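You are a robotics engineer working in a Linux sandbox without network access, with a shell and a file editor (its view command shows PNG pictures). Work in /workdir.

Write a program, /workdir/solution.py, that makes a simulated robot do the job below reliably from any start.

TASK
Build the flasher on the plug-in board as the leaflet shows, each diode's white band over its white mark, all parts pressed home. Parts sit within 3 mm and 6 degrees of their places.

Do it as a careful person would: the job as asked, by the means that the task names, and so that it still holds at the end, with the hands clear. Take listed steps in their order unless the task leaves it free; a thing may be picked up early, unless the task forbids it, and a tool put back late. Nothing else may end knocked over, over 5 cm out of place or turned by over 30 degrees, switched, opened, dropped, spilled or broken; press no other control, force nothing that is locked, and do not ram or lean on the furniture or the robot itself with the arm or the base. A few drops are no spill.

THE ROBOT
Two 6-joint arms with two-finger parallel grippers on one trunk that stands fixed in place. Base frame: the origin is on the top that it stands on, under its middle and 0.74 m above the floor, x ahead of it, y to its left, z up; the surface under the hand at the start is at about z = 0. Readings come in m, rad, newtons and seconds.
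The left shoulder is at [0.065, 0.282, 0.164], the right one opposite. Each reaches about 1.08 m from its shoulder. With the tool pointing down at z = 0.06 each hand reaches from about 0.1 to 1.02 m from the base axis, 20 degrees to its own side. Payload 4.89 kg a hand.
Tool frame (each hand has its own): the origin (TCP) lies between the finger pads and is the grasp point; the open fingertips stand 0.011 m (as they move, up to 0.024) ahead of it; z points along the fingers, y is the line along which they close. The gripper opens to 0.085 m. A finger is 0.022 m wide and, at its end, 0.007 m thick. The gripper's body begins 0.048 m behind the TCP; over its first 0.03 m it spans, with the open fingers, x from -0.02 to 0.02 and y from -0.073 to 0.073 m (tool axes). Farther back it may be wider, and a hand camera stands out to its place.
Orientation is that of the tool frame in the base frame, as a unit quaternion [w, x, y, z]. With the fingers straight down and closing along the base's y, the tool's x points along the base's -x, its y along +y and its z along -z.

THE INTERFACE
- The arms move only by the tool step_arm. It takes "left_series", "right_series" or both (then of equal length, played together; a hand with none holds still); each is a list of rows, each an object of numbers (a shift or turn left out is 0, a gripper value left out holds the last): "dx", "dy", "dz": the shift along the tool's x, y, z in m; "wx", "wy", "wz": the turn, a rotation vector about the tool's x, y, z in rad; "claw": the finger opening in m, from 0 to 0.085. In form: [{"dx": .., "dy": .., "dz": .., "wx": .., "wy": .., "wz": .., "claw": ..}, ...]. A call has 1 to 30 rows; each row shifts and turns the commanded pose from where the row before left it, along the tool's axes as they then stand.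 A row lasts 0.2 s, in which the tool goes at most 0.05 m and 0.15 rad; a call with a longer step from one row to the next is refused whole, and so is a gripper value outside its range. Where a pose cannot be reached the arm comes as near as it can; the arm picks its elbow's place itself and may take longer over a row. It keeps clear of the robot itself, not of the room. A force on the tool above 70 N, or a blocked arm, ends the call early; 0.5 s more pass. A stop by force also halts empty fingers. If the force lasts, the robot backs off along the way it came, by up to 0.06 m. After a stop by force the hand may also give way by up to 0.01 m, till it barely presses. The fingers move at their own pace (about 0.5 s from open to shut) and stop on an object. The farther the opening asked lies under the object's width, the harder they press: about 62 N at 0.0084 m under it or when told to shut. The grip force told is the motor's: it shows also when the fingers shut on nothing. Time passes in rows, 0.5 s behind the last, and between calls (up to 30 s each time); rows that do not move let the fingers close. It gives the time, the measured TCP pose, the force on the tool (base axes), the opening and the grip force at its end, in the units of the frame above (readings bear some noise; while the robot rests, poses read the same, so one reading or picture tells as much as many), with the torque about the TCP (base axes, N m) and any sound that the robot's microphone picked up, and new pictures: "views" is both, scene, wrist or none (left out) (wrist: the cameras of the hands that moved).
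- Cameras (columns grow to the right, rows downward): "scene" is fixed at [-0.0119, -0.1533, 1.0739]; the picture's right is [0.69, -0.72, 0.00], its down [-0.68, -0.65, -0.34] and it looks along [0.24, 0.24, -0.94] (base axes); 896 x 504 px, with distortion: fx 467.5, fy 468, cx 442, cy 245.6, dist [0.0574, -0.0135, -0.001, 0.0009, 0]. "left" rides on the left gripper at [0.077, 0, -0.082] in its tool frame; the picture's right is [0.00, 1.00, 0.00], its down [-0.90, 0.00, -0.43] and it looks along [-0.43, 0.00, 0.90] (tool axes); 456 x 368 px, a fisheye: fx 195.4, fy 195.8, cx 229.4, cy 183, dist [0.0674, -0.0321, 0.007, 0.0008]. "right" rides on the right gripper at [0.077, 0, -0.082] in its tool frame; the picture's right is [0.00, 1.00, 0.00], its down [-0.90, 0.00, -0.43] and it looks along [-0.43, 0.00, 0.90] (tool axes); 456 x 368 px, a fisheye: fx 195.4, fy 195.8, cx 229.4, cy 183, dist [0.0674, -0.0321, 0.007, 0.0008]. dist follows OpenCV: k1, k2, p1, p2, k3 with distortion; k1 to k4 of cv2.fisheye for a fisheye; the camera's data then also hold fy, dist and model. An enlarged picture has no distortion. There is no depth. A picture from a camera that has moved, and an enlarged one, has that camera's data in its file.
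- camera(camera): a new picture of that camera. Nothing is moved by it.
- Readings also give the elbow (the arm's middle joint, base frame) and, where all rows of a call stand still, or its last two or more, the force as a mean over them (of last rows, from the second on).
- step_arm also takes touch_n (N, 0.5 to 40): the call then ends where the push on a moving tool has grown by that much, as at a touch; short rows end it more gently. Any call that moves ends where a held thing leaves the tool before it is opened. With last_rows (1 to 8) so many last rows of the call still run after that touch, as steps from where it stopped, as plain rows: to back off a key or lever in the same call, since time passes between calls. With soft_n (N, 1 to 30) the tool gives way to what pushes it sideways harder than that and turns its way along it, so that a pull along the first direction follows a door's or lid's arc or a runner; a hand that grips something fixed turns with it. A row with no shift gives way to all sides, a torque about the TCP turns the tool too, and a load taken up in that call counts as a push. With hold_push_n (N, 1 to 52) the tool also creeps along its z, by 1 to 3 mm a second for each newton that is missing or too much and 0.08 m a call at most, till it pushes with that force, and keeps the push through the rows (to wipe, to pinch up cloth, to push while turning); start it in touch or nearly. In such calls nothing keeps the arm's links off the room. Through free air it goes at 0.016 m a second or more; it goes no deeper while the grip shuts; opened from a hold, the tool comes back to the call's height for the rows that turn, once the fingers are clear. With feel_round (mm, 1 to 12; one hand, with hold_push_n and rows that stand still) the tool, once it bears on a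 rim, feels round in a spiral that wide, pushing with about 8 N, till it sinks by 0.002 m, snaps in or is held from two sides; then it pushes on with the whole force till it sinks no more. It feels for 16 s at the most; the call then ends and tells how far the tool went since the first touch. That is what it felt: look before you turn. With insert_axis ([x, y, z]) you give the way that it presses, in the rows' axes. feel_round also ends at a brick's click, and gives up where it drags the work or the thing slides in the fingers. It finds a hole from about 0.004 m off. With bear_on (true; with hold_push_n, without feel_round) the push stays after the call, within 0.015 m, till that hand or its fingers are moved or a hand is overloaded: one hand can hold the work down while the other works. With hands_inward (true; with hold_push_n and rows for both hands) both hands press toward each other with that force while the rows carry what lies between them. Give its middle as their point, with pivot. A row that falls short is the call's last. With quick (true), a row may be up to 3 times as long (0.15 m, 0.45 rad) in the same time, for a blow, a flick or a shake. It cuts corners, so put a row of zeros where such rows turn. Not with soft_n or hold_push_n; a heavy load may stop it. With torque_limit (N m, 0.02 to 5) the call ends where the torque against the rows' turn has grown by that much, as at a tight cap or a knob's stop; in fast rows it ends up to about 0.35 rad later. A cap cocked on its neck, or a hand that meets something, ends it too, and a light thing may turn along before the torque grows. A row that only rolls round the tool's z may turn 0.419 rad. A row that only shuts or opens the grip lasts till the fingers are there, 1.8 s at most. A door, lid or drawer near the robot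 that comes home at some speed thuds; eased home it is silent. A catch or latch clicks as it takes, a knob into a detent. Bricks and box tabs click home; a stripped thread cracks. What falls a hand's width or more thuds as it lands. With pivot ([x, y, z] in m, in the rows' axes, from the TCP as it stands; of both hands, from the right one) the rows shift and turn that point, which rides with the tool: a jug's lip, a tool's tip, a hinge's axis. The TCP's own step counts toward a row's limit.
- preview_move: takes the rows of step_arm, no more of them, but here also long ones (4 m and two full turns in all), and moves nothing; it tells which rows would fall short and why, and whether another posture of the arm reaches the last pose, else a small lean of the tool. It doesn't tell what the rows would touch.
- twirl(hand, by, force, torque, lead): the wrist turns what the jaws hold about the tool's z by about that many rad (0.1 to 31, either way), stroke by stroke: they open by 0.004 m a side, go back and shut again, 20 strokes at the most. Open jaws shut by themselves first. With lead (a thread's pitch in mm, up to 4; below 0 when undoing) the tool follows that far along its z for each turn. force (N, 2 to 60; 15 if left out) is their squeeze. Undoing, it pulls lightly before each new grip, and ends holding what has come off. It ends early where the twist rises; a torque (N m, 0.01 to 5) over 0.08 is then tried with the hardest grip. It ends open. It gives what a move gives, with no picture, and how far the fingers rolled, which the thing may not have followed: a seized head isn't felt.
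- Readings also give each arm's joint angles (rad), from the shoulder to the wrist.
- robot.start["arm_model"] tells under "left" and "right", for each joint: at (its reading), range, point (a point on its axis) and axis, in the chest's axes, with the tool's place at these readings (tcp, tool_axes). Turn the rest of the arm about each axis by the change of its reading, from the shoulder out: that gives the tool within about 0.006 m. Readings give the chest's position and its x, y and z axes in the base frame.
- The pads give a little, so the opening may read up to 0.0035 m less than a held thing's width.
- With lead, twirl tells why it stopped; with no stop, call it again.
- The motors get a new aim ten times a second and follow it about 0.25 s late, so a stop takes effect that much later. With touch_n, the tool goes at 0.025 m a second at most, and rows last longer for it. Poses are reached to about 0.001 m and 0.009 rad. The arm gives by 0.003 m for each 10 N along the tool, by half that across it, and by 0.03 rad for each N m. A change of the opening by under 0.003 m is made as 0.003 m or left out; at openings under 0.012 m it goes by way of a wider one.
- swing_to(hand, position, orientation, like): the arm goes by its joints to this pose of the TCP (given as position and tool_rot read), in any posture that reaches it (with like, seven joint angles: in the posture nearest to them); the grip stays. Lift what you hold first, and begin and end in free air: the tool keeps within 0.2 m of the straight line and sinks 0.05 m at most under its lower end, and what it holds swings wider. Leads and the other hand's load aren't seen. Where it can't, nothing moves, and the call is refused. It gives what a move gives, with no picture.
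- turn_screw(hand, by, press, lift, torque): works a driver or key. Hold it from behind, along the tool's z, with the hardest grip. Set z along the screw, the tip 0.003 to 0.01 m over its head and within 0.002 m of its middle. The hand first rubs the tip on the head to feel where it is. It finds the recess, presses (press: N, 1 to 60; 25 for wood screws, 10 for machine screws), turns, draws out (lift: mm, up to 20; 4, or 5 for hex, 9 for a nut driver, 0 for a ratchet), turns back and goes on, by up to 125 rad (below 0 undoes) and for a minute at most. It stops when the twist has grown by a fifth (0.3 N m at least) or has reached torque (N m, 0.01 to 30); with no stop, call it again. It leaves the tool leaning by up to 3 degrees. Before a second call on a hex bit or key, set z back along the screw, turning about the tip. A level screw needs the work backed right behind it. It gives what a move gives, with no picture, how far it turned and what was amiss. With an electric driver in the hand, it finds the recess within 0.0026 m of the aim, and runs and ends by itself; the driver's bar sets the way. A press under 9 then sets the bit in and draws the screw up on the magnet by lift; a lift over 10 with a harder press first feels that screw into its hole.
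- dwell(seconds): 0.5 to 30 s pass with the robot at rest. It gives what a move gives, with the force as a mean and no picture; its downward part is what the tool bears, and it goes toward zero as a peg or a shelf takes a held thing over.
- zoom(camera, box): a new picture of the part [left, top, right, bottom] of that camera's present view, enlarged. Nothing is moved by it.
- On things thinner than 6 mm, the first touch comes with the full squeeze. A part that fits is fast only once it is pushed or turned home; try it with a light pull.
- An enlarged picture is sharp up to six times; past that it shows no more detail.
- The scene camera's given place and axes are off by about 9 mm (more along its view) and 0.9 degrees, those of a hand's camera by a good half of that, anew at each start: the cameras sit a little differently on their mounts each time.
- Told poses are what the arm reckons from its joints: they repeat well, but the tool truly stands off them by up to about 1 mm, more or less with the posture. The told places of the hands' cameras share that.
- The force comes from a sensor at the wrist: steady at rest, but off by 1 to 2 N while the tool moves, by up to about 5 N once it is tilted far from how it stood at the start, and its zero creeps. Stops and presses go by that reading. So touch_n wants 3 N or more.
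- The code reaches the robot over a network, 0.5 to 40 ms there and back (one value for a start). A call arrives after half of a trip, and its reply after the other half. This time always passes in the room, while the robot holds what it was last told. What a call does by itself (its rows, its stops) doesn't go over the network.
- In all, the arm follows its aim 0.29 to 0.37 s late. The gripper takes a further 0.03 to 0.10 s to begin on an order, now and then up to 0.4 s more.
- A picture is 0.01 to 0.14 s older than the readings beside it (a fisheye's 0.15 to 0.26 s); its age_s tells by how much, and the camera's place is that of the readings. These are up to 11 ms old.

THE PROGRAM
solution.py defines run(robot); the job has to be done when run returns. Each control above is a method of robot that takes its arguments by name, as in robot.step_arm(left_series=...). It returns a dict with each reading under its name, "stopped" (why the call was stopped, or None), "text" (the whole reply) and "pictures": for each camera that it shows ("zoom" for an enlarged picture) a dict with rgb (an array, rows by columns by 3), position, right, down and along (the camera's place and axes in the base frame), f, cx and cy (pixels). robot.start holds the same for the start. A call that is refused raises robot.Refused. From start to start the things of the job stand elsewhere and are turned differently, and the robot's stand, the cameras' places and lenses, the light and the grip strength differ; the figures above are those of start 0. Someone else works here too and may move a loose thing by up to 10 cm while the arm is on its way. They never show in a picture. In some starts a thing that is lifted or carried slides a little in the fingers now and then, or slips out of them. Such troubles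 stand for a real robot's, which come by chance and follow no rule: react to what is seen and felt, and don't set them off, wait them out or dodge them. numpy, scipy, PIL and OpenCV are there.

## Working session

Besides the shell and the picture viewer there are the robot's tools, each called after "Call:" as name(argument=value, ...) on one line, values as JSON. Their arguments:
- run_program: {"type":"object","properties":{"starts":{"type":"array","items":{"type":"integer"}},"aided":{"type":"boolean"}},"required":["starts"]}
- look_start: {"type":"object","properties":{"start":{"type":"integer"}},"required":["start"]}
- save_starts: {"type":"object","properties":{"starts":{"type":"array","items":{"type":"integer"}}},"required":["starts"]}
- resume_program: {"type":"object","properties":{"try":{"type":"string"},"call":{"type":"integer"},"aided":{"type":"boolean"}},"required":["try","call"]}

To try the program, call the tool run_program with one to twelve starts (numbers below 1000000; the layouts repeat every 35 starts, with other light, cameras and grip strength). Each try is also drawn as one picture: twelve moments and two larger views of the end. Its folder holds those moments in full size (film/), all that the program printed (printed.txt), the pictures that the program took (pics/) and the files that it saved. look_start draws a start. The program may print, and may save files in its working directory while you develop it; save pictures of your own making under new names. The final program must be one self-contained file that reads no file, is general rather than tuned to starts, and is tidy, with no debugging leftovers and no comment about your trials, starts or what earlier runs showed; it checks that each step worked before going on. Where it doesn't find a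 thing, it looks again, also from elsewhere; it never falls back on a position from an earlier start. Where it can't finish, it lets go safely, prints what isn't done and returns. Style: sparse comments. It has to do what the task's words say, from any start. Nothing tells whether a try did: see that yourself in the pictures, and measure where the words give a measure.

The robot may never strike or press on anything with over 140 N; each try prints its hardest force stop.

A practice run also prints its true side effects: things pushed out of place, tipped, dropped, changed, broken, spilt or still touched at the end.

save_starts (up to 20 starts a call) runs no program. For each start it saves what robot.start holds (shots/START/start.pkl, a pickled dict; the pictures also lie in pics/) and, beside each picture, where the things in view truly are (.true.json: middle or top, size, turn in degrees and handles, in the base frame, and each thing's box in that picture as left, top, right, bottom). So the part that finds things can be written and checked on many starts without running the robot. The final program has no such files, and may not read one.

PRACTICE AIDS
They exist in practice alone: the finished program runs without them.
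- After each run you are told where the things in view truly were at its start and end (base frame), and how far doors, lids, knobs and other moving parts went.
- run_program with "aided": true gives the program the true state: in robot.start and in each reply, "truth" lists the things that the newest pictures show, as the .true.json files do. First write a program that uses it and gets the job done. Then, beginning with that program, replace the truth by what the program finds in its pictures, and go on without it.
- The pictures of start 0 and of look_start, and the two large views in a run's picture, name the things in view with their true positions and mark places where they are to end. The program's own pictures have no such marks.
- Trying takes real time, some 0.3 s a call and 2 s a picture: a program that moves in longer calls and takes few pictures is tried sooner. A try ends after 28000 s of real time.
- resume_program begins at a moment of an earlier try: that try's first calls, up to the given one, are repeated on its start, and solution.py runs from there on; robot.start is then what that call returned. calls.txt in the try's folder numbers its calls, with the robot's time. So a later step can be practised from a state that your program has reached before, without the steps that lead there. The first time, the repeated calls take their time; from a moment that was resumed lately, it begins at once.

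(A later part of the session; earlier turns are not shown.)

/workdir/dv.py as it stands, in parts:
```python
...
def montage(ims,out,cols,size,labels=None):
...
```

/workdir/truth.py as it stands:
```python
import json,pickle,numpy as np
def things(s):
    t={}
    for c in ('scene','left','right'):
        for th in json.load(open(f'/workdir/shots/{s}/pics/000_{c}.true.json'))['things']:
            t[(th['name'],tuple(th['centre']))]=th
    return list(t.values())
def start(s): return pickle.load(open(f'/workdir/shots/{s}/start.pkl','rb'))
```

```bash
cd /workdir; ls dev runs | head -150; cat dev/log.py; cat dev/probe.py | head -60; ls runs/035_start128 runs/036_start128
```

```text
dev:
drop.py
exp.py
giveup.py
log.py
probe.py
pull.py
short.py
survey.py

runs:
002_start1
004_start28
005_start28
006_start28
007_start21
008_start28
009_start28
010_start28
011_start24
012_start0
012_start13
012_start18
012_start22
012_start23
012_start24
012_start4
012_start6
013_start18
013_start4
014_start0
014_start13
014_start18
014_start22
014_start23
014_start24
014_start31
014_start4
014_start6
014_start9
015_start22
015_start6
016_start22
016_start6
017_start18
017_start23
017_start24
017_start4
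018_start4
019_start4
020_start0
020_start4
021_start0
021_start18
021_start23
021_start4
022_start22
022_start4
023_start36
023_start37
023_start38
023_start40
023_start42
023_start43
023_start44
023_start45
024_start41
024_start46
024_start47
024_start48
025_start49
025_start50
025_start51
025_start52
025_start54
025_start55
025_start56
025_start57
025_start60
025_start61
025_start62
025_start63
026_start50
027_start39
027_start51
027_start59
027_start64
027_start65
027_start66
027_start67
027_start68
027_start69
027_start86
028_start51
029_start51
030_start51
031_start51
032_start51
032_start53
032_start58
032_start86
033_start70
033_start71
033_start72
033_start73
033_start74
033_start75
033_start76
033_start77
033_start78
033_start79
033_start80
033_start81
034_start51
034_start70
035_start117
035_start118
035_start119
035_start120
035_start121
035_start122
035_start123
035_start124
035_start125
035_start126
035_start127
035_start128
036_start121
036_start128
037_start121
038_start121
039_start121
040_start128
import pickle, time, sys, traceback, os
_LOG = open("log.txt", "w", buffering=1); _PK = open("log.pkl", "wb"); _N = [0, 0.0, 0]; _B = []; _E = []; LIMIT = 2800
np.set_printoptions(precision=4, suppress=True, linewidth=200)
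def log(*a): print(f"[{_N[2]} {_N[1]:.0f}s]", *a, file=_LOG)
def dump(kind, **d): pickle.dump(dict(kind=kind, call=_N[2], **d), _PK); _PK.flush()
def dump_view(v):
    d = {k: x for k, x in v.__dict__.items() if k in ("camera", "f", "centre", "robot", "told", "joints", "n")}
    d["png"] = cv2.imencode(".png", v.rgb)[1]; d["hand"] = v.hand.name
    return d
def mm(v): return np.round(np.asarray(v) * 1e3, 1).tolist()
def dpose(A, B):
    D = inverse(A) @ B
    return f"d{mm(D[:3, 3])} r{np.round(np.degrees(rotvec(D[:3, :3])), 1).tolist()}"
def state():
    b = _B[0]
    return dict(board=b.board, holders=b.holders, leaflet=b.leaflet,
                parts=[{**p.__dict__, "views": [v.n for v in p.views]} for p in b.parts],
                hands=[dict(mount=h.mount, offsets=h.offsets, grey=h.grey, opening=h.opening, aim=h.aim, told=h.told, joints=h.joints, width=h.width,
                            tried=h.tried, load=b.parts.index(h.load) if h.load in b.parts else None) for h in b.hands])
_look = Bench.look
def _logged_look(self, hand, middle, radius):
    v = _look(self, hand, middle, radius)
    if v is not None:
        _N[0] += 1; v.n = _N[0]
        dump("view", view=dump_view(v), by=sys._getframe(1).f_code.co_name, middle=middle.copy(), radius=radius)
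    return v
Bench.look = _logged_look
_route = Arm.route
def _logged_route(self, *a, **k):
    t = time.process_time(); r = _route(self, *a, **k)
    if r is None or time.process_time() - t > 2:
        log("route", self.side, "failed" if r is None else len(r), round(time.process_time() - t, 1)); dump("route", side=self.side, args=a, kw=k)
    return r
Arm.route = _logged_route
_read = Hand.read
def _logged_read(self, reply):
    _read(self, reply); self.force = np.array(reply[self.name + "_force"])
Hand.read = _logged_read
_CALLS = open("follow.txt", "w", buffering=1)
_follow = Hand.follow
def _logged_follow(self, path, claw=None, **o):
    goal = self.arm.forward(np.asarray(path)[-1] - self.offsets)
    try: return _follow(self, path, claw, **o)
    finally:
        f = sys._getframe(2)
        print(_N[2], f"{_N[1]:.1f}", self.name[0], f.f_code.co_name, len(path), o or "", mm(self.told[:3, 3]), "miss", mm(self.told[:3, 3] - goal[:3, 3]), round(float(np.degrees(apart(goal, self.told)[1])), 2),
              "F", self.force.round(1).tolist(), "w", mm(self.width), file=_CALLS)
Hand.follow = _logged_follow
def wrap(name, before=None, after=None, keep=False):
    f = globals()[name]
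    def g(*a, **k):
        if keep: dump("state", at=name, state=state(), view=_N[0])
        t = time.process_time(); memo = before(*a, **k) if before else None
        try: r = f(*a, **k)
        except (Setback, Slip) as e:
            if keep: _E.append(str(e)[:34] if isinstance(e, Setback) else "slip")
            if keep: log(name, "raised", type(e).__name__, e if isinstance(e, Setback) else mm(e.part.middle))
            raise
        if after: after(memo, r, *a, **k)
        if time.process_time() - t > 8: log(name, "cpu", round(time.process_time() - t))
        return r
    globals()[name] = g
def _pick(bench, k):
    w = k.part.pose @ k.hold
    log("PICK", k.part.colour, k.hand.name, "rough" if k.width is None else "xyz"[np.abs(k.hold[:3, 1]).argmax()], f"cost {k.cost:.1f} tilt {np.degrees(np.arccos(min(-w[2, 2], 1))):.0f} open {k.opening * 1e3:.0f}", mm(k.part.middle), "up", k.part.pose[2, :3].round(2), f"lead {k.part.lead:.0f}")
wrap("pick_up", _pick)
wrap("fetch", keep=True); wrap("carry_on", keep=True); wrap("make_sure", keep=True); wrap("review", lambda b: log("REVIEW"), keep=True)
def _standing(m, r, bench, part, views):
    log("  standing", part.colour, "NONE" if r is None else mm(r), [v.n for v in views])
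    dump("fit", colour=part.colour, pose=part.pose, views=[v.n for v in views], ok=r is not None, by="standing")
wrap("standing", None, _standing)
_advance = advance
def advance(*a):
    try: return _advance(*a)
    except (Setback, TimeoutError): raise
    except Exception:
        log(traceback.format_exc()); _E.append("BUG " + traceback.format_exc()[-80:]); raise
def _confirm(old, r, bench, part, views):
    if not r or len(views) == 1: log("  confirm", part.colour, r, "views", [v.n for v in views], dpose(old, part.pose), f"lead {part.lead:.0f}", "" if r else mm(part.middle))
    dump("fit", colour=part.colour, pose=part.pose, views=[v.n for v in views], ok=r, by="confirm")
wrap("confirm", lambda b, p, v: p.pose, _confirm)
def _grip(old, r, bench, hand):
    p = hand.load; helper = True
    log("  grip", hand.name[0], "view", _N[0], f"q {p.quality:.2f} lead {p.lead:.0f}", "NONE" if r is None else dpose(old, p.grip), "at", mm(p.grip[:3, 3]), "other " + dpose(hand.tool @ p.grip, r).split(" r")[0] if helper and r is not None else "")
    dump("fit", colour=p.colour, pose=hand.tool @ p.grip, views=[_N[0] - 1, _N[0]] if helper else [_N[0]], ok=r is not None, by="grip")
wrap("measure_grip", lambda b, h: h.load.grip, _grip)
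def _seated(m, r, hand, part, seat):
    r = part.snapped
    if hand.load:
        T = inverse(_B[0].board) @ hand.tool @ hand.load.grip
        log("  pressed", r, "off", mm(hand.tool[:3, 3] - seat[:3, 3]), "on board", mm(T[:3, 3]), "F", hand.force.round(1))
wrap("press", None, _seated)
wrap("press_home", lambda b, p: log("PRESS"), lambda m, r, *a: log("  ", r))
wrap("socket_offset", None, lambda m, r, *a: log("  PLUG", a[1].name, a[2], "sockets", mm(r), "view", _N[0]))
wrap("hand_over", lambda b, g, s: log("HANDOVER from", g.name), lambda m, r, *a: r or log("  no way"))
wrap("lay_down", lambda b, h, s: log("LAY", h.name))
wrap("ease_out", lambda *a: (log("EASE OUT"), _E.append("stuck")), lambda m, r, *a: log("  free"))
wrap("inspect", lambda b, h: log("INSPECT"))
wrap("refresh", lambda b, m, r=0.14: log("REFRESH", mm(m), r), lambda m, r, b, *a: log("  parts", len(b.parts)))
wrap("take_stock", lambda b: log("STOCK"), lambda m, r, b: log("  parts", len(b.parts), [(p.colour[:3], round(p.quality, 2), round(p.lead)) for p in b.parts]))
class Proxy:
    def __init__(self, robot): self._r = robot; self.start = robot.start; self.Refused = robot.Refused
    def __getattr__(self, name):
        f = getattr(self._r, name)
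        def call(**k):
            if _N[1] > LIMIT: raise TimeoutError("dev limit")
            r = f(**k); _N[2] += 1; _N[1] = r.get("time_s", _N[1])
            if (r.get("stopped") and (k.get("touch_n") == 6 or "as much as was asked" not in r["stopped"])) or ("heard" in r["text"] and "heard: snap\n" not in r["text"] + "\n") or "feel_round" in k or "out of reach" in r["text"]:
                if "out of reach" in r["text"]: _E.append("short")
                if "feel_round" in k: _E.append("feel")
                log("   ", name, {a: (len(b) if isinstance(b, list) else b) for a, b in k.items()}, str(r.get("stopped"))[:150], [l for l in r["text"].split("\n") if "heard" in l or "out of reach" in l])
            return r
        return call
_Bench = Bench.__init__
def _init(self, robot):
    _Bench(self, Proxy(robot)); _B.append(self)
Bench.__init__ = _init
_run = run
def run(robot):
    t = time.time(); dump("start", start=robot.start)
    try: _run(robot)
    except BaseException:
        log(traceback.format_exc()); print(traceback.format_exc()[-600:])
    dump("state", at="end", state=state(), view=_N[0])
    print("seated", sum(p.checked for p in _B[0].parts), "cpu", round(time.process_time()), "wall", round(time.time() - t), "robot", round(_N[1]), {e: _E.count(e) for e in _E})
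import numpy as np
def run(robot):
    s = robot.start
    for h in ("left", "right"):
        print(h, np.round(np.array(s[h + "_position"]) * 1e3, 1), np.round(s[h + "_tool_rot"], 3), "F", np.round(s[h + "_force"], 0), "w", round(s[h + "_gripper_width"] * 1e3, 1))
    print(s.get("stopped"))
    for h in ("left", "right"):
        r = robot.camera(camera=h)
        print([(x["name"][:5], x["centre"], x["yaw"], x["tilt"]) for x in r.get("truth", []) if "green" in x["name"]])
runs/035_start128:
calls.txt
film
film.png
pics
printed.txt
solution.py

runs/036_start128:
calls.txt
film
film.png
follow.txt
log.pkl
log.txt
pics
printed.txt
solution.py
```

```bash
cd /workdir; cat src/75_survey.py src/76_find.py; cat dv.py lg.py
```

```text
# ---------------------------------------------------------------- looking round

def rise(bench):
    """Lifts both hands clear of whatever may stand on the table."""
    for hand in bench.hands:
        hand.line(shift(Z * max(0.36 - hand.tool[2, 3], 0.001)) @ hand.tool, step=0.04)


def find_board(bench):
    for hand, y in zip(bench.hands * 3, (0.12, -0.1, 0.35, 0.12, -0.1, -0.3)):
        target = np.array([0.27, y, BOARD_SIZE[2]])
        bench.make_way(bench.other(hand), balls(target, target + 0.5 * Z, 0.2, 4))
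        bench.lookout(hand, target[None], [0.45, 0.5], [0, 12])
        for step in (0, 0.15, -0.15):
            view = bench.look(hand, target + step * Y, 0.26)
            board = view and spot_board(view, shift(target + step * Y), 0.2, 0.6)
            if board is not None:
                view = bench.look(hand, board[:3, 3], 0.16)
                match = view and match_board(view, board)
                if match:
                    bench.board = match[2]
                    return
    raise Setback("the board is not in sight")


def stations(bench, hand):
    """Joint angles from which a hand's camera looks down on the table."""
    x, y = bench.board[:2, 3]
    ex, ey, ez, turn, lean = grid(x + np.arange(-0.3, 0.25, 0.1), y + np.arange(-0.4, 0.45, 0.1), [0.3, 0.38, 0.46],
                                  np.arange(8) * np.pi / 4, np.radians([-5, -22])).T
    turns = axes_from(-Z, np.c_[np.cos(turn), np.sin(turn), 0 * turn]) @ about(X, lean)
    q = hand.arm.solve(pose(turns, np.c_[ex, ey, ez]) @ inverse(hand.mount))
    q = q[np.isfinite(q[:, 0])]
    q = q[RNG.permutation(len(q))[:500]]
    return q[bench.room(hand, q, hand.shape()) > 0.025]


def survey(bench):
    """Pictures of the whole work area, each spot from several sides. Calibrates the cameras on the way."""
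    tiles = carry(bench.board, grid([-0.27, -0.09, 0.07, 0.23], np.arange(-2, 3) * 0.185, [0.01 - BOARD_SIZE[2]]))
    spots = (tiles[:, None] + grid([-0.055, 0, 0.055], [-0.06, 0, 0.06], [0])).reshape(-1, 3)
    tile_of = np.repeat(np.arange(len(tiles)), 9)
    eyes_on, views = [[] for _ in spots], []

    def sight_board(hand):
        view = bench.look(hand, bench.board[:3, 3], 0.15)
        match = view and match_board(view, bench.board)
        if match:
            hand.sightings.append((view, *match[:2]))

    def worth(eye, seen):
        slant = np.hypot(*(eye - spots)[:, :2].T) / eye[2]
        fresh = [min([1] + [np.linalg.norm(eye - old) / 0.2 for old in olds]) * 0.55 ** len(olds) for olds in eyes_on]
        return seen * (slant < 1.05) * np.array(fresh) * (spots[:, 0] > -0.12)

    for hand in sorted(bench.hands, key=lambda hand: np.linalg.norm(hand.tool[:3, 3] - bench.board[:3, 3])):
        other = bench.other(hand)
        bench.make_way(other, balls(bench.board[:3, 3], bench.board[:3, 3] + 0.5 * Z, 0.3, 3))
        taken = []
        for distance in (0.26, 0.2, 0.2)[len(hand.sightings):]:
            bench.lookout(hand, carry(bench.board, SOCKETS[::4]), [distance, distance + 0.05], [20, 32],
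                          lambda cameras: sum(4 * np.maximum(1.9 - apart(cameras, old)[1], 0) for old in taken))
            taken.append(hand.tool @ hand.mount)
            sight_board(hand)
        bench.board = calibrate(bench.hands, bench.board)
        options = stations(bench, hand)
        eyes = (hand.arm.forward(options) @ hand.mount)[:, :3, 3]
        blockers = join(TRUNK, other.body())
        own = hand.arm.side * (spots[:, 1] - np.clip(bench.board[1, 3], -0.1, 0.1)) > -0.08
        seen = [bench.sight(hand, q, spots, blockers) for q in options]
        for _ in range(4 if not views else 7):
            gains = np.array([(worth(eye, sees) * np.where(own, 1, 0.3)).sum() for eye, sees in zip(eyes, seen)])
            best = np.argmax(gains / (1 + 0.1 * np.abs(options - hand.q).max(1)))
            if gains[best] < 6:
                break
            try:
                bench.go(hand, options[best])
            except Setback:
                seen[best] = seen[best] & False
                continue
            sight_board(hand)
            gain = worth(eyes[best], bench.sight(hand, hand.q, spots, join(TRUNK, other.body())))
            for tile in np.nonzero(np.bincount(tile_of, gain) > 0.6)[0]:
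                view = bench.look(hand, tiles[tile], 0.125)
                if view is not None:
                    views.append(view)
                    for k in np.nonzero((tile_of == tile) & (gain > 0))[0]:
                        eyes_on[k].append(eyes[best])
    bench.board = calibrate(bench.hands, bench.board)
    for view in views:
        view.camera = view.hand.corrected(view.told, view.joints) @ view.hand.mount
    return views


def find_furniture(bench, views):
    bench.holders = [fit_holder(views, bench.board @ shift([0, y, HOLDER_SIZE[2] / 2 - BOARD_SIZE[2]]), 0.04, 0.2)
                     for y in (0.25, -0.25)]
    bench.leaflet = fit_leaflet(views, bench.board @ shift([0.2, 0, -BOARD_SIZE[2]]))


def fit_part(bench, part, views, middle):
    """Looks for a part near a place in these pictures. Sets its pose, how well that fits and how sure its turn is."""
    views = views_of(views, middle, bench.screens())
    if len(views) < 2:
        return False
    evidence = Evidence(views, part.colour, middle, bench.things([part]))
    part.pose, part.odds = evidence.search(bench.ground())
    part.quality, part.views = evidence.quality(part.pose), views
    return True


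def find_parts(bench, views, middle, reach):
    """Adds the parts that are missing from the bench's list and show in these pictures."""
    def is_new(place, gap, axes):
        return all(np.linalg.norm((place - part.middle)[:axes]) > gap for part in bench.parts)

    wanted, furniture, options = [slot[0] for slot in SLOTS], bench.things(bench.parts), []
    for part in bench.parts:
        wanted.remove(part.colour)
    for colour, peaks in blobs(views, middle, reach, sorted(set(wanted)), furniture, bench.screens()).items():
        for strength, place in [peak for peak in peaks if is_new(peak[1], 0.017, 2)][:wanted.count(colour) + 2]:
            part = Part(colour, shift(place))
            if (fit_part(bench, part, views, place) and part.quality > SEEN
                    and clearance(part.solids()[:1], furniture) > -4 * MM):
                options.append((part.quality + 0.5 * strength, part))
    for _, part in sorted(options, key=lambda option: -option[0]):
        if part.colour in wanted and is_new(part.middle, 0.015, 3):
            wanted.remove(part.colour)
            bench.parts.append(part)


"""dev helpers"""
import pickle,glob,numpy as np,cv2
import sol
from sol import *
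def mkview(d):
    v=View.__new__(View); v.__dict__.update({k:x for k,x in d.items() if k!='png'})
    v.rgb=cv2.imdecode(d['png'],1); v.size=np.array(v.rgb.shape[1::-1]); return v
def load_survey(path):
    S=pickle.load(open(path,'rb')); S['views']=[mkview(d) for d in S['views']]; return S
def montage(ims,out,cols,size,labels=None):
    res=[]
    for i,im in enumerate(ims):
        k=size/max(im.shape[:2]); im=cv2.resize(np.ascontiguousarray(im),None,fx=k,fy=k,interpolation=cv2.INTER_AREA if k<1 else cv2.INTER_CUBIC)
        if im.ndim==2: im=np.dstack([im]*3)
        if labels: cv2.putText(im,str(labels[i]),(3,12),0,0.42,(255,0,255),1)
        res.append(im)
    H=max(i.shape[0] for i in res); W=max(i.shape[1] for i in res); rows=(len(res)+cols-1)//cols
    M=np.zeros((rows*H,cols*W,3),np.uint8)
    for i,im in enumerate(res): M[i//cols*H:i//cols*H+im.shape[0],i%cols*W:i%cols*W+im.shape[1]]=im
    cv2.imwrite(out,M[...,::-1])
def load_log(path):
    f=open(path+'/log.pkl','rb'); L=[]
    while True:
        try: e=pickle.load(f)
        except Exception: break
        if e['kind']=='view': e['view']=mkview(e['view'])
        L.append(e)
    return L
from truth import things,start
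CN={v:k for k,v in NAMES.items()}
def true_parts(s):
    return [(CN[n],t) for t in things(s) for n in CN if t['name'].endswith(n)]
SURV=(4,23,0,6,18,22,24,13,9,31)

class FH:
    def __init__(s,name,grey): s.name=name; s.grey=grey
def with_grey(S):
    bp=carry(S['board'],grid(np.arange(-.1,.1,.01),np.arange(-.13,.13,.01),[0])); H={}
    for h in HANDS:
        c=np.concatenate([np.log(v.sample(v.rgb,bp[None])[0].astype(np.float32)+8)[v.shows(bp,3)&(first_hit(v.eye,bp-v.eye,join(v.robot,TRUNK))>1)] for v in S['views'] if v.hand==h]); H[h]=FH(h,np.median(c,0))
    for v in S['views']: v.hand=H[v.hand]
    return S
def draw_part(v,colour,T,im=None,col=(255,0,255),crop=None):
    im=v.rgb.copy() if im is None else im; h=half_size(colour); C=grid(*np.c_[-h,h]); P=v.project(carry(T,C))[0]
    k=1
    if crop:
        c=v.project(T[:3,3])[0]; r=0.04*v.f/v.project(T[:3,3])[1]; k=crop/(2*r)
        im=cv2.warpAffine(im,np.array([[k,0,crop/2-k*c[0]],[0,k,crop/2-k*c[1]]]),(crop,crop),flags=cv2.INTER_CUBIC); f=lambda p:(p-c)*k+crop/2
    else: f=lambda p:p
    ln=lambda a,b,cl:cv2.line(im,tuple(np.round(f(a)*16).astype(int)),tuple(np.round(f(b)*16).astype(int)),cl,1,cv2.LINE_AA,4)
    e=carry(inverse(T),v.eye[None])[0]
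    for i in range(8):
        for j in range(i):
            d=C[i]!=C[j]
            if d.sum()==1 and (np.sign(C[i])*e>h)[~d].any(): ln(P[i],P[j],(0,255,255) if colour in DIODES and C[i,0]<0 and C[j,0]<0 else col)
    for x,y in pin_places(colour):
        a,b=v.project(carry(T,np.array([[x,y,-h[2]],[x,y,-h[2]-PIN_LENGTH]])))[0]; ln(a,b,(255,0,0))
    return im
def bbox_centre(T): return T[:3,3]-T[:3,2]*0.008

def load_run(run):
    L=load_log('/workdir/runs/'+run); V={e['view'].n:e['view'] for e in L if e['kind']=='view'}
    S=[e for e in L if e['kind']=='state']; H={n:FH(n,h['grey']) for n,h in zip(HANDS,S[-1]['state']['hands'])} if S else {n:FH(n,np.log(190)) for n in HANDS}
    for v in V.values(): v.hand=H[v.hand]
    return L,V

class _R: pass
def restore(L,V,entry):
    r=_R(); r.start=next(e for e in L if e['kind']=='start')['start']; b=Bench(r); S=entry['state']
    b.board,b.holders,b.leaflet=S['board'],S['holders'],S['leaflet']
    for d in S['parts']:
        p=Part(d['colour'],d['pose']); p.__dict__.update(d); p.views=[V[n] for n in d['views'] if n in V]; b.parts.append(p)
    for h,d in zip(b.hands,S['hands']):
        h.__dict__.update(d); h.load=None if d['load'] is None else b.parts[d['load']]
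    return b
def state_at(run,call):
    L,V=load_run(run); return restore(L,V,[e for e in L if e['kind']=='state' and e['call']<=call][-1]),L,V
# lg.py run [from_call to_call] : compact log; without range only unusual lines
import sys,re
L=open(f'/workdir/runs/{sys.argv[1]}/log.txt').read().split('\n')
for l in L:
    m=re.match(r'\[(\d+) (\d+)s\] *(.*)',l)
    if not m: continue
    c,t=int(m[1]),m[3]
    if len(sys.argv)>2:
        if int(sys.argv[2])<=c<=int(sys.argv[3]): print(c,t[:170])
        continue
    if t.startswith('grip'):
        d=re.search(r'd\[(.*?)\] r\[(.*?)\]',t)
        if d and max(map(abs,eval(d[1])))<2.2 and max(map(abs,eval(d[2])))<3.5 and float(t.split(' q ')[1][:4])>.22: continue
    elif t.startswith('PICK'):
        if float(t.split('cost ')[1][:3])<3: continue
    elif t.startswith('confirm') and 'True' in t:
        d=re.search(r'd\[(.*?)\] r\[(.*?)\]',t)
        if max(map(abs,eval(d[1])))<1.5 and max(map(abs,eval(d[2])))<3.5: continue
    elif t.startswith('standing') and 'NONE' not in t and abs(float(t.split()[2]))<1.2: continue
    elif re.match('HANDOVER|INSPECT|PLUG|pressed True|STOCK|.*cpu|parts 13',t): continue
    print(c,t[:150])
```

```bash
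cd /workdir; sed -n 365,440p runs/035_start128/calls.txt | cut -c1-170; ls runs/035_start128/pics | tail -3; cat runs/035_start128/printed.txt; python3 lg.py 036_start128
```

```text
365 538.7 s step_arm
366 540.5 s step_arm
367 540.5 s zoom
368 540.6 s zoom
369 545.8 s step_arm
370 549.9 s step_arm
371 549.9 s zoom
372 551.0 s step_arm
373 553.6 s step_arm
374 554.5 s step_arm
375 558.0 s step_arm
376 560.5 s step_arm
377 562.9 s step_arm
378 564.5 s step_arm
379 565.5 s step_arm
380 567.2 s step_arm
381 568.8 s step_arm
382 568.8 s zoom
383 571.7 s step_arm
384 571.7 s zoom
385 574.6 s step_arm
386 574.6 s zoom
387 580.1 s step_arm
388 580.1 s zoom
389 581.2 s step_arm
390 582.9 s step_arm
391 583.9 s step_arm
392 584.9 s step_arm
393 586.6 s step_arm
394 586.6 s zoom
395 588.7 s step_arm
396 588.7 s zoom
397 591.5 s step_arm
398 591.5 s zoom
399 598.1 s step_arm
400 603.8 s step_arm
401 603.8 s zoom
402 605.0 s step_arm
403 607.6 s step_arm
404 608.4 s step_arm
405 611.8 s step_arm
406 615.2 s step_arm
407 617.6 s step_arm
408 620.1 s step_arm
409 621.7 s step_arm
410 622.9 s step_arm
411 624.5 s step_arm
412 626.4 s step_arm
413 626.4 s zoom
414 629.5 s step_arm
415 629.5 s zoom
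416 632.8 s step_arm
417 636.0 s step_arm
418 636.0 s zoom
419 640.2 s step_arm
420 640.2 s zoom
421 641.4 s step_arm
422 643.6 s step_arm
423 644.6 s step_arm
424 645.8 s step_arm
425 647.5 s step_arm
426 647.5 s zoom
427 649.8 s step_arm
428 649.8 s zoom
429 652.7 s step_arm
430 652.7 s zoom
431 655.0 s step_arm
432 655.0 s zoom
433 657.9 s step_arm
434 657.9 s zoom
435 660.6 s step_arm
436 660.6 s zoom
437 662.9 s step_arm
438 662.9 s zoom
439 665.5 s step_arm
440 665.5 s zoom
998_zoom.png
999_zoom.json
999_zoom.png
Not finished: the capacitor lies where the fingers cannot take it. Not plugged in: capacitor, green diode, red diode, blue resistor, blue resistor, beige resistor, beige resistor.
125 confirm white True views [103] d[0.0, -0.2, -0.3] r[6.6, -0.5, 0.7] lead 37 
134 grip r view 105 q 0.39 lead 33 d[0.9, -0.4, -0.5] r[-6.7, 0.1, -0.2] at [-0.9, -0.9, 16.0] other d[0.3, -0.0, 0.0]
156 standing white 1.6 [111, 112]
190 standing white 1.2 [121, 122]
212 grip r view 129 q 0.31 lead 44 d[0.4, 3.4, 0.9] r[-4.1, 0.3, -0.1] at [2.3, 0.4, 16.2] other d[-0.4, -0.8, -0.5]
227 standing white 1.2 [131, 132]
229 confirm black False views [133] d[0.0, 0.0, 0.0] r[0.0, 0.0, 0.0] lead 28 [449.2, 72.3, 14.8]
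229 REFRESH [449.2, 72.3, 14.8] 0.14
235 fetch raised Setback the transistor is not where it was
258 grip r view 143 q 0.41 lead 25 d[-1.4, -0.4, 1.0] r[0.2, -3.9, 0.0] at [-1.5, 0.2, 16.1] other d[0.4, 0.7, -0.6]
271 PICK black right x cost 4.2 tilt 0 open 48 [309.8, -226.9, 14.9] up [-0. -1. -0.] lead 18
281 grip r view 149 q 0.54 lead 25 d[0.2, 2.3, -1.1] r[-4.0, -0.1, 0.0] at [-1.3, 0.2, 32.4] other d[-0.1, -0.0, -0.4]
291 route -1.0 failed 1.5
291 route -1.0 failed 1.3
291 route -1.0 failed 1.5
291 route -1.0 failed 1.6
291 route -1.0 failed 1.6
291 route -1.0 failed 1.5
296 grip l view 153 q 0.39 lead 21 d[0.5, -0.5, -3.3] r[0.0, 0.7, 0.1] at [-1.2, -0.4, 21.0] other d[-0.4, 0.5, -0.2]
349 PICK beige left rough cost 6.0 tilt 0 open 50 [298.7, 106.3, 19.3] up [-0.27  0.76  0.59] lead 15
355 step_arm {'left_series': 1} stopped in row 1 (left hand): the force on the tool passed its limit at 70 N (the readings are from after the stop); the c
356 LAY left
361 REFRESH [254.9, 189.0, 40.5] 0.07
367 confirm beige False views [171, 170, 172] d[0.0, 0.0, 0.0] r[0.0, 0.0, 0.0] lead 30 [254.9, 189.0, 40.5]
369 confirm orange False views [173] d[0.0, 0.0, 0.0] r[0.0, 0.0, 0.0] lead 25 [329.4, 107.3, 8.9]
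369 REFRESH [329.4, 107.3, 8.9] 0.14
375 fetch raised Setback the capacitor is not where it was
408 standing orange 1.3 [185, 186]
441 standing red 1.5 [195, 196]
537 grip l view 223 q 0.44 lead 29 d[1.1, -0.1, -2.7] r[-0.0, 0.7, 0.0] at [-0.6, -0.3, 20.5] other d[-0.3, -0.3, -0.2]
548 PICK beige left z cost 4.5 tilt 45 open 55 [254.8, 191.6, 38.2] up [ 1.  0. -0.] lead 27
554 no way
554 LAY left
566 confirm beige True views [228] d[-0.8, 3.0, -1.3] r[0.0, -1.7, 0.0] lead 52 
597 standing beige 1.4 [236, 237]
597 PICK beige right rough cost 5.1 tilt 0 open 66 [361.3, -224.4, 8.9] up [-0. -1.  0.] lead 18
605 LAY right
610 REFRESH [304.8, -311.0, 28.2] 0.07
648 standing beige 1.3 [250, 251]
648 REVIEW
654 standing blue 1.4 [252, 253, 254]
654 standing red 1.2 [252, 253, 254]
654 standing green 1.5 [252, 253, 254]
654 standing orange 1.2 [252, 253, 254]
654 standing white 1.2 [252, 253, 254]
654 standing black 1.3 [252, 253, 254]
654 standing white 1.2 [252, 253, 254]
654 standing black 1.3 [252, 253, 254]
654 standing beige 1.2 [252, 253, 254]
654 standing orange 1.2 [252, 253, 254]
```

```bash
cd /workdir; ls runs/035_start128/pics | wc -l; ls runs/035_start128/pics | grep png | sed -n 168,200p | tr '\n' ' '; python3 - <<'E'
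import cv2,glob,numpy as np
from dv import montage
fs=[f'/workdir/runs/035_start128/pics/{n}_zoom.png' for n in (371,388,401,420,426,428,430,432)]
import os
print([os.path.exists(f) for f in fs])
fs=[f for f in fs if os.path.exists(f)]
montage([cv2.imread(f)[...,::-1] for f in fs],'/workdir/v/a.png',4,330,[os.path.basename(f) for f in fs])
E
```

```text
1268
350_zoom.png 351_zoom.png 355_zoom.png 364_zoom.png 366_zoom.png 368_zoom.png 370_zoom.png 373_zoom.png 381_zoom.png 382_zoom.png 389_zoom.png 390_zoom.png 394_zoom.png 395_zoom.png 396_zoom.png 405_zoom.png 406_zoom.png 410_zoom.png 421_zoom.png 423_zoom.png 426_zoom.png 428_zoom.png 434_zoom.png 436_zoom.png 438_zoom.png 441_zoom.png 454_zoom.png 456_zoom.png 459_zoom.png 462_zoom.png 468_zoom.png 470_zoom.png 472_zoom.png [False, False, False, False, True, True, False, False]
```

View /workdir/v/a.png

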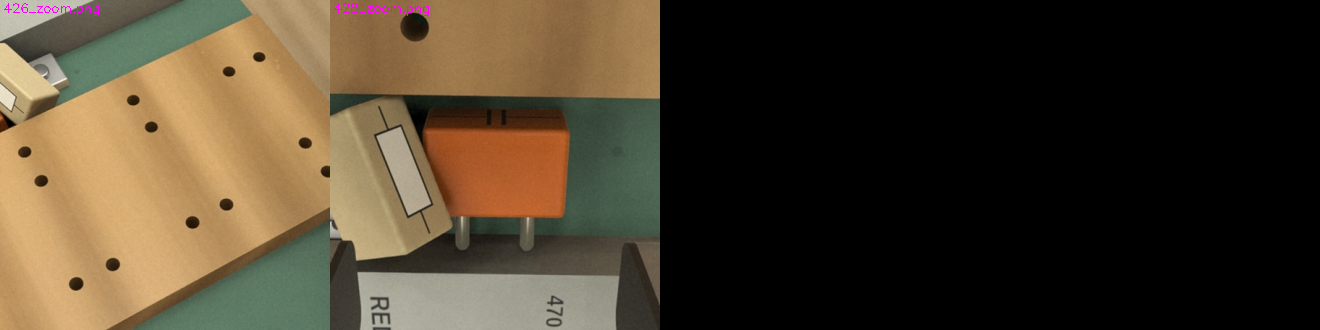

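```bash
cd /workdir; python3 - <<'E'
import cv2,glob,numpy as np,os,re
from dv import montage
fs=sorted(glob.glob('/workdir/runs/035_start128/pics/*_zoom.png'),key=lambda f:int(os.path.basename(f).split('_')[0]))
fs=[f for f in fs if 470<=int(os.path.basename(f).split('_')[0])<=500][:8]
montage([cv2.imread(f)[...,::-1] for f in fs],'/workdir/v/a.png',4,330,[os.path.basename(f) for f in fs])
E
```

```text
(no output)
```

View /workdir/v/a.png

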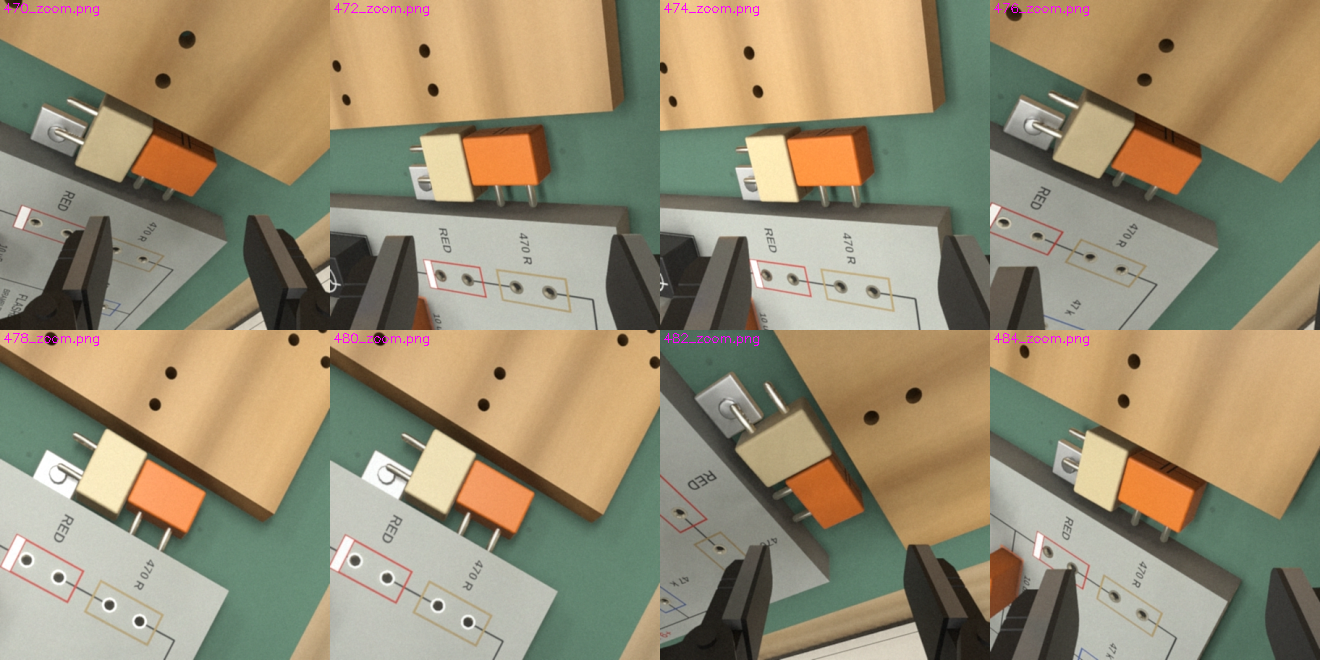

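```bash
cd /workdir; grep -n "ease_out\|lift" runs/036_start121/follow.txt | awk 'NR>=3 && NR<=52' | cut -c1-190 | sed 's/{[^}]*}//' ; grep "lift" runs/036_start128/follow.txt | cut -c1-190| sed 's/{[^}]*}//' | head -20
```

```text
63:209 241.5 r lift 6  [404.4, -74.8, 84.9] miss [-0.1, -0.1, -0.4] 0.21 F [0.1, -0.2, -0.4] w 50.4
74:226 269.5 r lift 6  [404.7, -161.4, 105.8] miss [-0.4, -0.2, -0.1] 0.33 F [-0.2, -0.1, -0.5] w 38.1
95:262 329.6 l lift 7  [312.2, 517.1, 91.2] miss [-0.3, -0.2, -0.1] 0.36 F [0.1, 0.2, -1.0] w 33.9
115:297 426.8 l lift 7  [311.9, 122.8, 126.9] miss [-0.3, -0.1, -0.3] 0.15 F [-0.1, -0.3, -0.2] w 30.0
131:323 463.7 l lift 6  [272.2, 2.1, 53.1] miss [-0.0, 0.5, -59.4] 0.98 F [-1.0, 1.6, -0.7] w 17.9
134:331 482.6 l ease_out 62  [272.0, 2.3, 62.7] miss [-0.2, 0.6, -1.8] 0.33 F [0.4, 1.6, -5.5] w 18.5
135:332 483.8 l lift 6  [272.1, 2.0, 64.4] miss [-0.1, 0.4, -48.1] 0.27 F [-1.5, 2.6, -2.2] w 18.5
137:339 501.8 l ease_out 61  [272.8, 1.7, 62.5] miss [0.6, 0.0, -2.0] 0.95 F [2.0, -1.7, -8.0] w 18.5
138:340 502.9 l lift 6  [272.6, 1.7, 63.9] miss [0.4, 0.1, -48.6] 0.71 F [-2.2, 1.2, -1.0] w 18.5
141:348 521.5 l ease_out 61  [272.5, 1.7, 62.6] miss [0.3, 0.0, -1.9] 0.32 F [1.0, -1.3, -7.0] w 17.9
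142:349 522.7 l lift 6  [272.5, 1.7, 63.7] miss [0.3, 0.1, -48.8] 0.38 F [-0.9, 0.7, -2.9] w 17.9
144:356 540.2 l ease_out 61  [272.6, 1.6, 62.0] miss [0.4, -0.1, -2.5] 0.28 F [1.6, -1.9, -5.6] w 17.9
145:357 541.4 l lift 6  [272.4, 2.0, 62.7] miss [0.2, 0.4, -49.8] 0.18 F [-2.3, 0.9, -0.4] w 17.9
147:364 558.9 l ease_out 61  [272.6, 1.5, 62.8] miss [0.4, -0.2, -1.7] 0.57 F [5.9, 0.4, -6.6] w 17.9
148:365 560.0 l lift 6  [272.2, 2.0, 63.2] miss [-0.0, 0.4, -49.3] 0.55 F [-2.0, 0.6, -1.1] w 17.9
150:371 576.7 l ease_out 60  [272.7, 1.6, 62.4] miss [0.5, -0.1, -2.1] 0.22 F [5.4, 0.4, -4.6] w 17.9
151:372 577.8 l lift 6  [272.8, 1.6, 63.0] miss [0.6, -0.0, -49.5] 0.25 F [4.3, 4.4, -4.0] w 17.9
154:380 597.0 l ease_out 62  [272.6, 1.8, 63.0] miss [0.4, 0.1, -1.5] 0.08 F [2.6, 1.3, -2.6] w 17.9
155:381 598.0 l lift 6  [272.2, 2.1, 63.3] miss [-0.0, 0.5, -49.2] 0.47 F [-1.0, 1.7, -2.5] w 17.9
157:387 614.7 l ease_out 60  [272.9, 1.5, 63.1] miss [0.7, -0.2, -1.4] 0.32 F [6.0, 1.3, -7.1] w 17.9
158:388 615.8 l lift 6  [272.4, 1.9, 63.9] miss [0.2, 0.3, -48.6] 0.22 F [2.7, 3.6, -2.7] w 17.9
160:395 634.4 l ease_out 62  [272.4, 1.9, 62.8] miss [0.2, 0.2, -1.7] 0.1 F [6.8, 1.8, -6.3] w 17.9
161:396 635.4 l lift 6  [272.3, 1.9, 63.6] miss [0.1, 0.3, -48.9] 0.11 F [1.6, 2.7, -1.6] w 17.9
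164:404 654.0 l ease_out 61  [272.9, 1.5, 63.5] miss [0.7, -0.2, -1.0] 0.16 F [2.6, 2.4, -1.5] w 17.9
165:405 655.1 l lift 6  [272.4, 1.9, 63.6] miss [0.2, 0.3, -48.9] 0.32 F [-0.7, 2.6, -0.2] w 17.9
167:411 671.8 l ease_out 60  [272.7, 1.9, 63.3] miss [0.5, 0.2, -1.2] 0.28 F [6.0, 0.9, -6.1] w 17.9
168:412 672.9 l lift 6  [272.3, 2.1, 63.6] miss [0.1, 0.5, -48.9] 0.41 F [4.1, 3.6, -3.7] w 17.9
171:420 692.5 l ease_out 62  [272.5, 1.8, 63.3] miss [0.3, 0.1, -1.2] 0.1 F [4.4, 2.8, -3.6] w 17.9
172:421 693.6 l lift 6  [272.3, 1.9, 64.0] miss [0.1, 0.3, -48.5] 0.12 F [-1.2, 2.1, -2.9] w 17.9
174:428 711.4 l ease_out 61  [272.4, 1.9, 63.1] miss [0.2, 0.2, -1.4] 0.12 F [4.9, 1.8, -4.7] w 17.9
175:429 712.5 l lift 6  [272.3, 1.9, 63.7] miss [0.1, 0.3, -48.8] 0.55 F [2.8, 3.9, -3.3] w 17.9
178:437 732.1 l ease_out 62  [273.2, 1.4, 63.5] miss [1.0, -0.3, -1.0] 0.23 F [5.1, 1.0, -4.9] w 17.9
179:438 733.3 l lift 6  [272.8, 1.7, 63.7] miss [0.6, 0.1, -48.8] 0.23 F [-1.9, 1.2, -1.2] w 17.9
182:446 752.3 l ease_out 62  [273.5, 1.1, 63.7] miss [1.3, -0.6, -0.8] 0.12 F [4.4, 2.0, -2.8] w 17.9
183:447 753.4 l lift 6  [273.2, 1.4, 63.9] miss [1.0, -0.2, -48.6] 0.42 F [3.2, 0.6, -4.6] w 17.9
186:455 772.2 l ease_out 62  [273.5, 0.9, 62.6] miss [1.3, -0.8, -1.9] 0.29 F [1.6, -3.6, -7.3] w 17.9
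187:456 773.3 l lift 6  [273.3, 1.4, 63.2] miss [1.1, -0.2, -49.3] 0.29 F [-1.2, -1.4, -2.5] w 17.9
190:464 791.9 l ease_out 61  [273.0, 1.7, 62.3] miss [0.8, 0.0, -2.2] 0.18 F [2.8, -3.8, -8.8] w 17.9
191:465 793.0 l lift 6  [272.7, 1.9, 62.9] miss [0.5, 0.3, -49.6] 0.37 F [1.0, -2.1, -4.5] w 17.9
193:472 810.5 l ease_out 61  [272.9, 1.7, 62.2] miss [0.7, 0.0, -2.3] 0.09 F [6.5, -0.1, -5.8] w 17.9
194:473 811.6 l lift 6  [272.6, 1.7, 63.2] miss [0.4, 0.1, -49.3] 0.22 F [1.5, -0.6, -2.8] w 17.9
197:481 831.3 l ease_out 62  [272.1, 1.9, 64.5] miss [-0.1, 0.2, 0.0] 0.7 F [0.0, 0.2, -0.8] w 17.6
198:482 834.2 l lift 6  [272.5, 1.5, 112.6] miss [0.3, -0.1, 0.1] 0.73 F [-0.2, -0.1, -1.0] w 17.6
212:506 888.0 r lift 7  [488.1, -76.7, 91.8] miss [-0.1, -0.2, -0.1] 0.18 F [-0.5, 0.3, -0.8] w 33.9
231:539 947.2 l lift 6  [144.1, 86.2, 84.6] miss [-0.1, 0.2, -0.2] 0.09 F [0.1, -0.2, -0.5] w 38.1
250:573 1008.4 l lift 7  [346.7, 446.5, 85.2] miss [-0.4, -0.1, 0.3] 0.14 F [0.3, 0.1, -0.9] w 38.1
269:606 1064.1 r lift 6  [275.8, -200.3, 105.8] miss [-0.1, 0.1, -0.1] 0.17 F [-0.8, 0.0, -0.9] w 38.1
289:642 1137.3 r lift 7  [112.5, 227.3, 85.3] miss [0.1, 0.2, -0.4] 0.38 F [-1.0, 0.8, -0.5] w 38.1
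307:674 1186.5 l lift 6  [515.5, 447.8, 84.2] miss [-1.0, -0.5, -0.4] 0.09 F [0.6, 0.7, -0.6] w 38.1
327:708 1246.1 r lift 7  [177.1, -32.0, 85.0] miss [-0.2, 0.5, -0.6] 0.31 F [-0.6, 0.4, -0.2] w 38.1
129 111.3 r lift 7  [431.3, -184.2, 84.3] miss [-0.1, 0.5, -0.2] 0.12 F [0.4, 0.5, -0.3] w 37.9
162 170.0 l lift 7  [363.2, 294.2, 84.7] miss [-0.6, 0.1, -0.1] 0.17 F [-0.5, -0.6, -0.4] w 37.9
196 228.6 l lift 6  [397.1, 105.8, 85.1] miss [-0.3, -0.2, 0.2] 0.34 F [0.0, -0.4, -0.1] w 40.7
241 305.6 l lift 6  [459.8, 145.2, 91.0] miss [0.3, 0.5, -0.6] 0.32 F [-0.2, -0.8, 0.5] w 34.0
277 367.4 r lift 7  [309.3, -226.3, 103.0] miss [0.2, -0.2, -0.3] 0.34 F [-0.1, 0.7, 0.0] w 34.0
321 459.9 l lift 6  [108.7, -193.9, 85.5] miss [-0.1, 0.3, -0.2] 0.17 F [0.1, -0.2, 0.1] w 37.9
356 525.5 l lift 6  [304.2, 105.0, 120.7] miss [1.5, -0.3, 15.5] 0.22 F [-0.1, -0.5, 0.5] w 19.6
381 568.6 l lift 6  [366.4, 107.7, 85.0] miss [-0.2, 0.2, -0.3] 0.05 F [0.1, -0.2, 0.4] w 37.9
414 626.3 r lift 6  [110.2, -3.8, 84.9] miss [-0.1, -0.0, 0.1] 0.26 F [0.1, 0.1, -0.2] w 37.9
447 684.2 r lift 7  [104.1, -100.0, 85.4] miss [0.2, 0.0, 0.5] 0.22 F [-0.2, 0.3, 0.3] w 37.9
483 754.7 l lift 6  [50.2, -211.2, 86.0] miss [0.3, -0.2, 0.3] 0.37 F [-0.1, -0.3, 1.0] w 37.9
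519 825.0 r lift 6  [260.1, 334.5, 84.6] miss [0.4, -0.5, -0.2] 0.29 F [0.6, 0.8, -0.2] w 37.9
554 889.0 l lift 7  [255.6, 205.0, 109.3] miss [-0.3, 0.2, 0.2] 0.15 F [0.3, -0.2, -0.9] w 40.7
570 937.7 r lift 7  [355.2, -308.8, 104.5] miss [-0.3, 0.2, 0.4] 0.21 F [0.0, 0.2, 0.4] w 37.9
605 1004.4 r lift 6  [356.2, -224.2, 84.8] miss [-0.0, 0.1, 0.1] 0.21 F [0.7, 0.2, -0.2] w 50.4
622 1033.4 r lift 6  [303.3, -310.0, 104.7] miss [-0.0, -0.2, 0.6] 0.19 F [0.2, 0.1, -0.2] w 37.9
```

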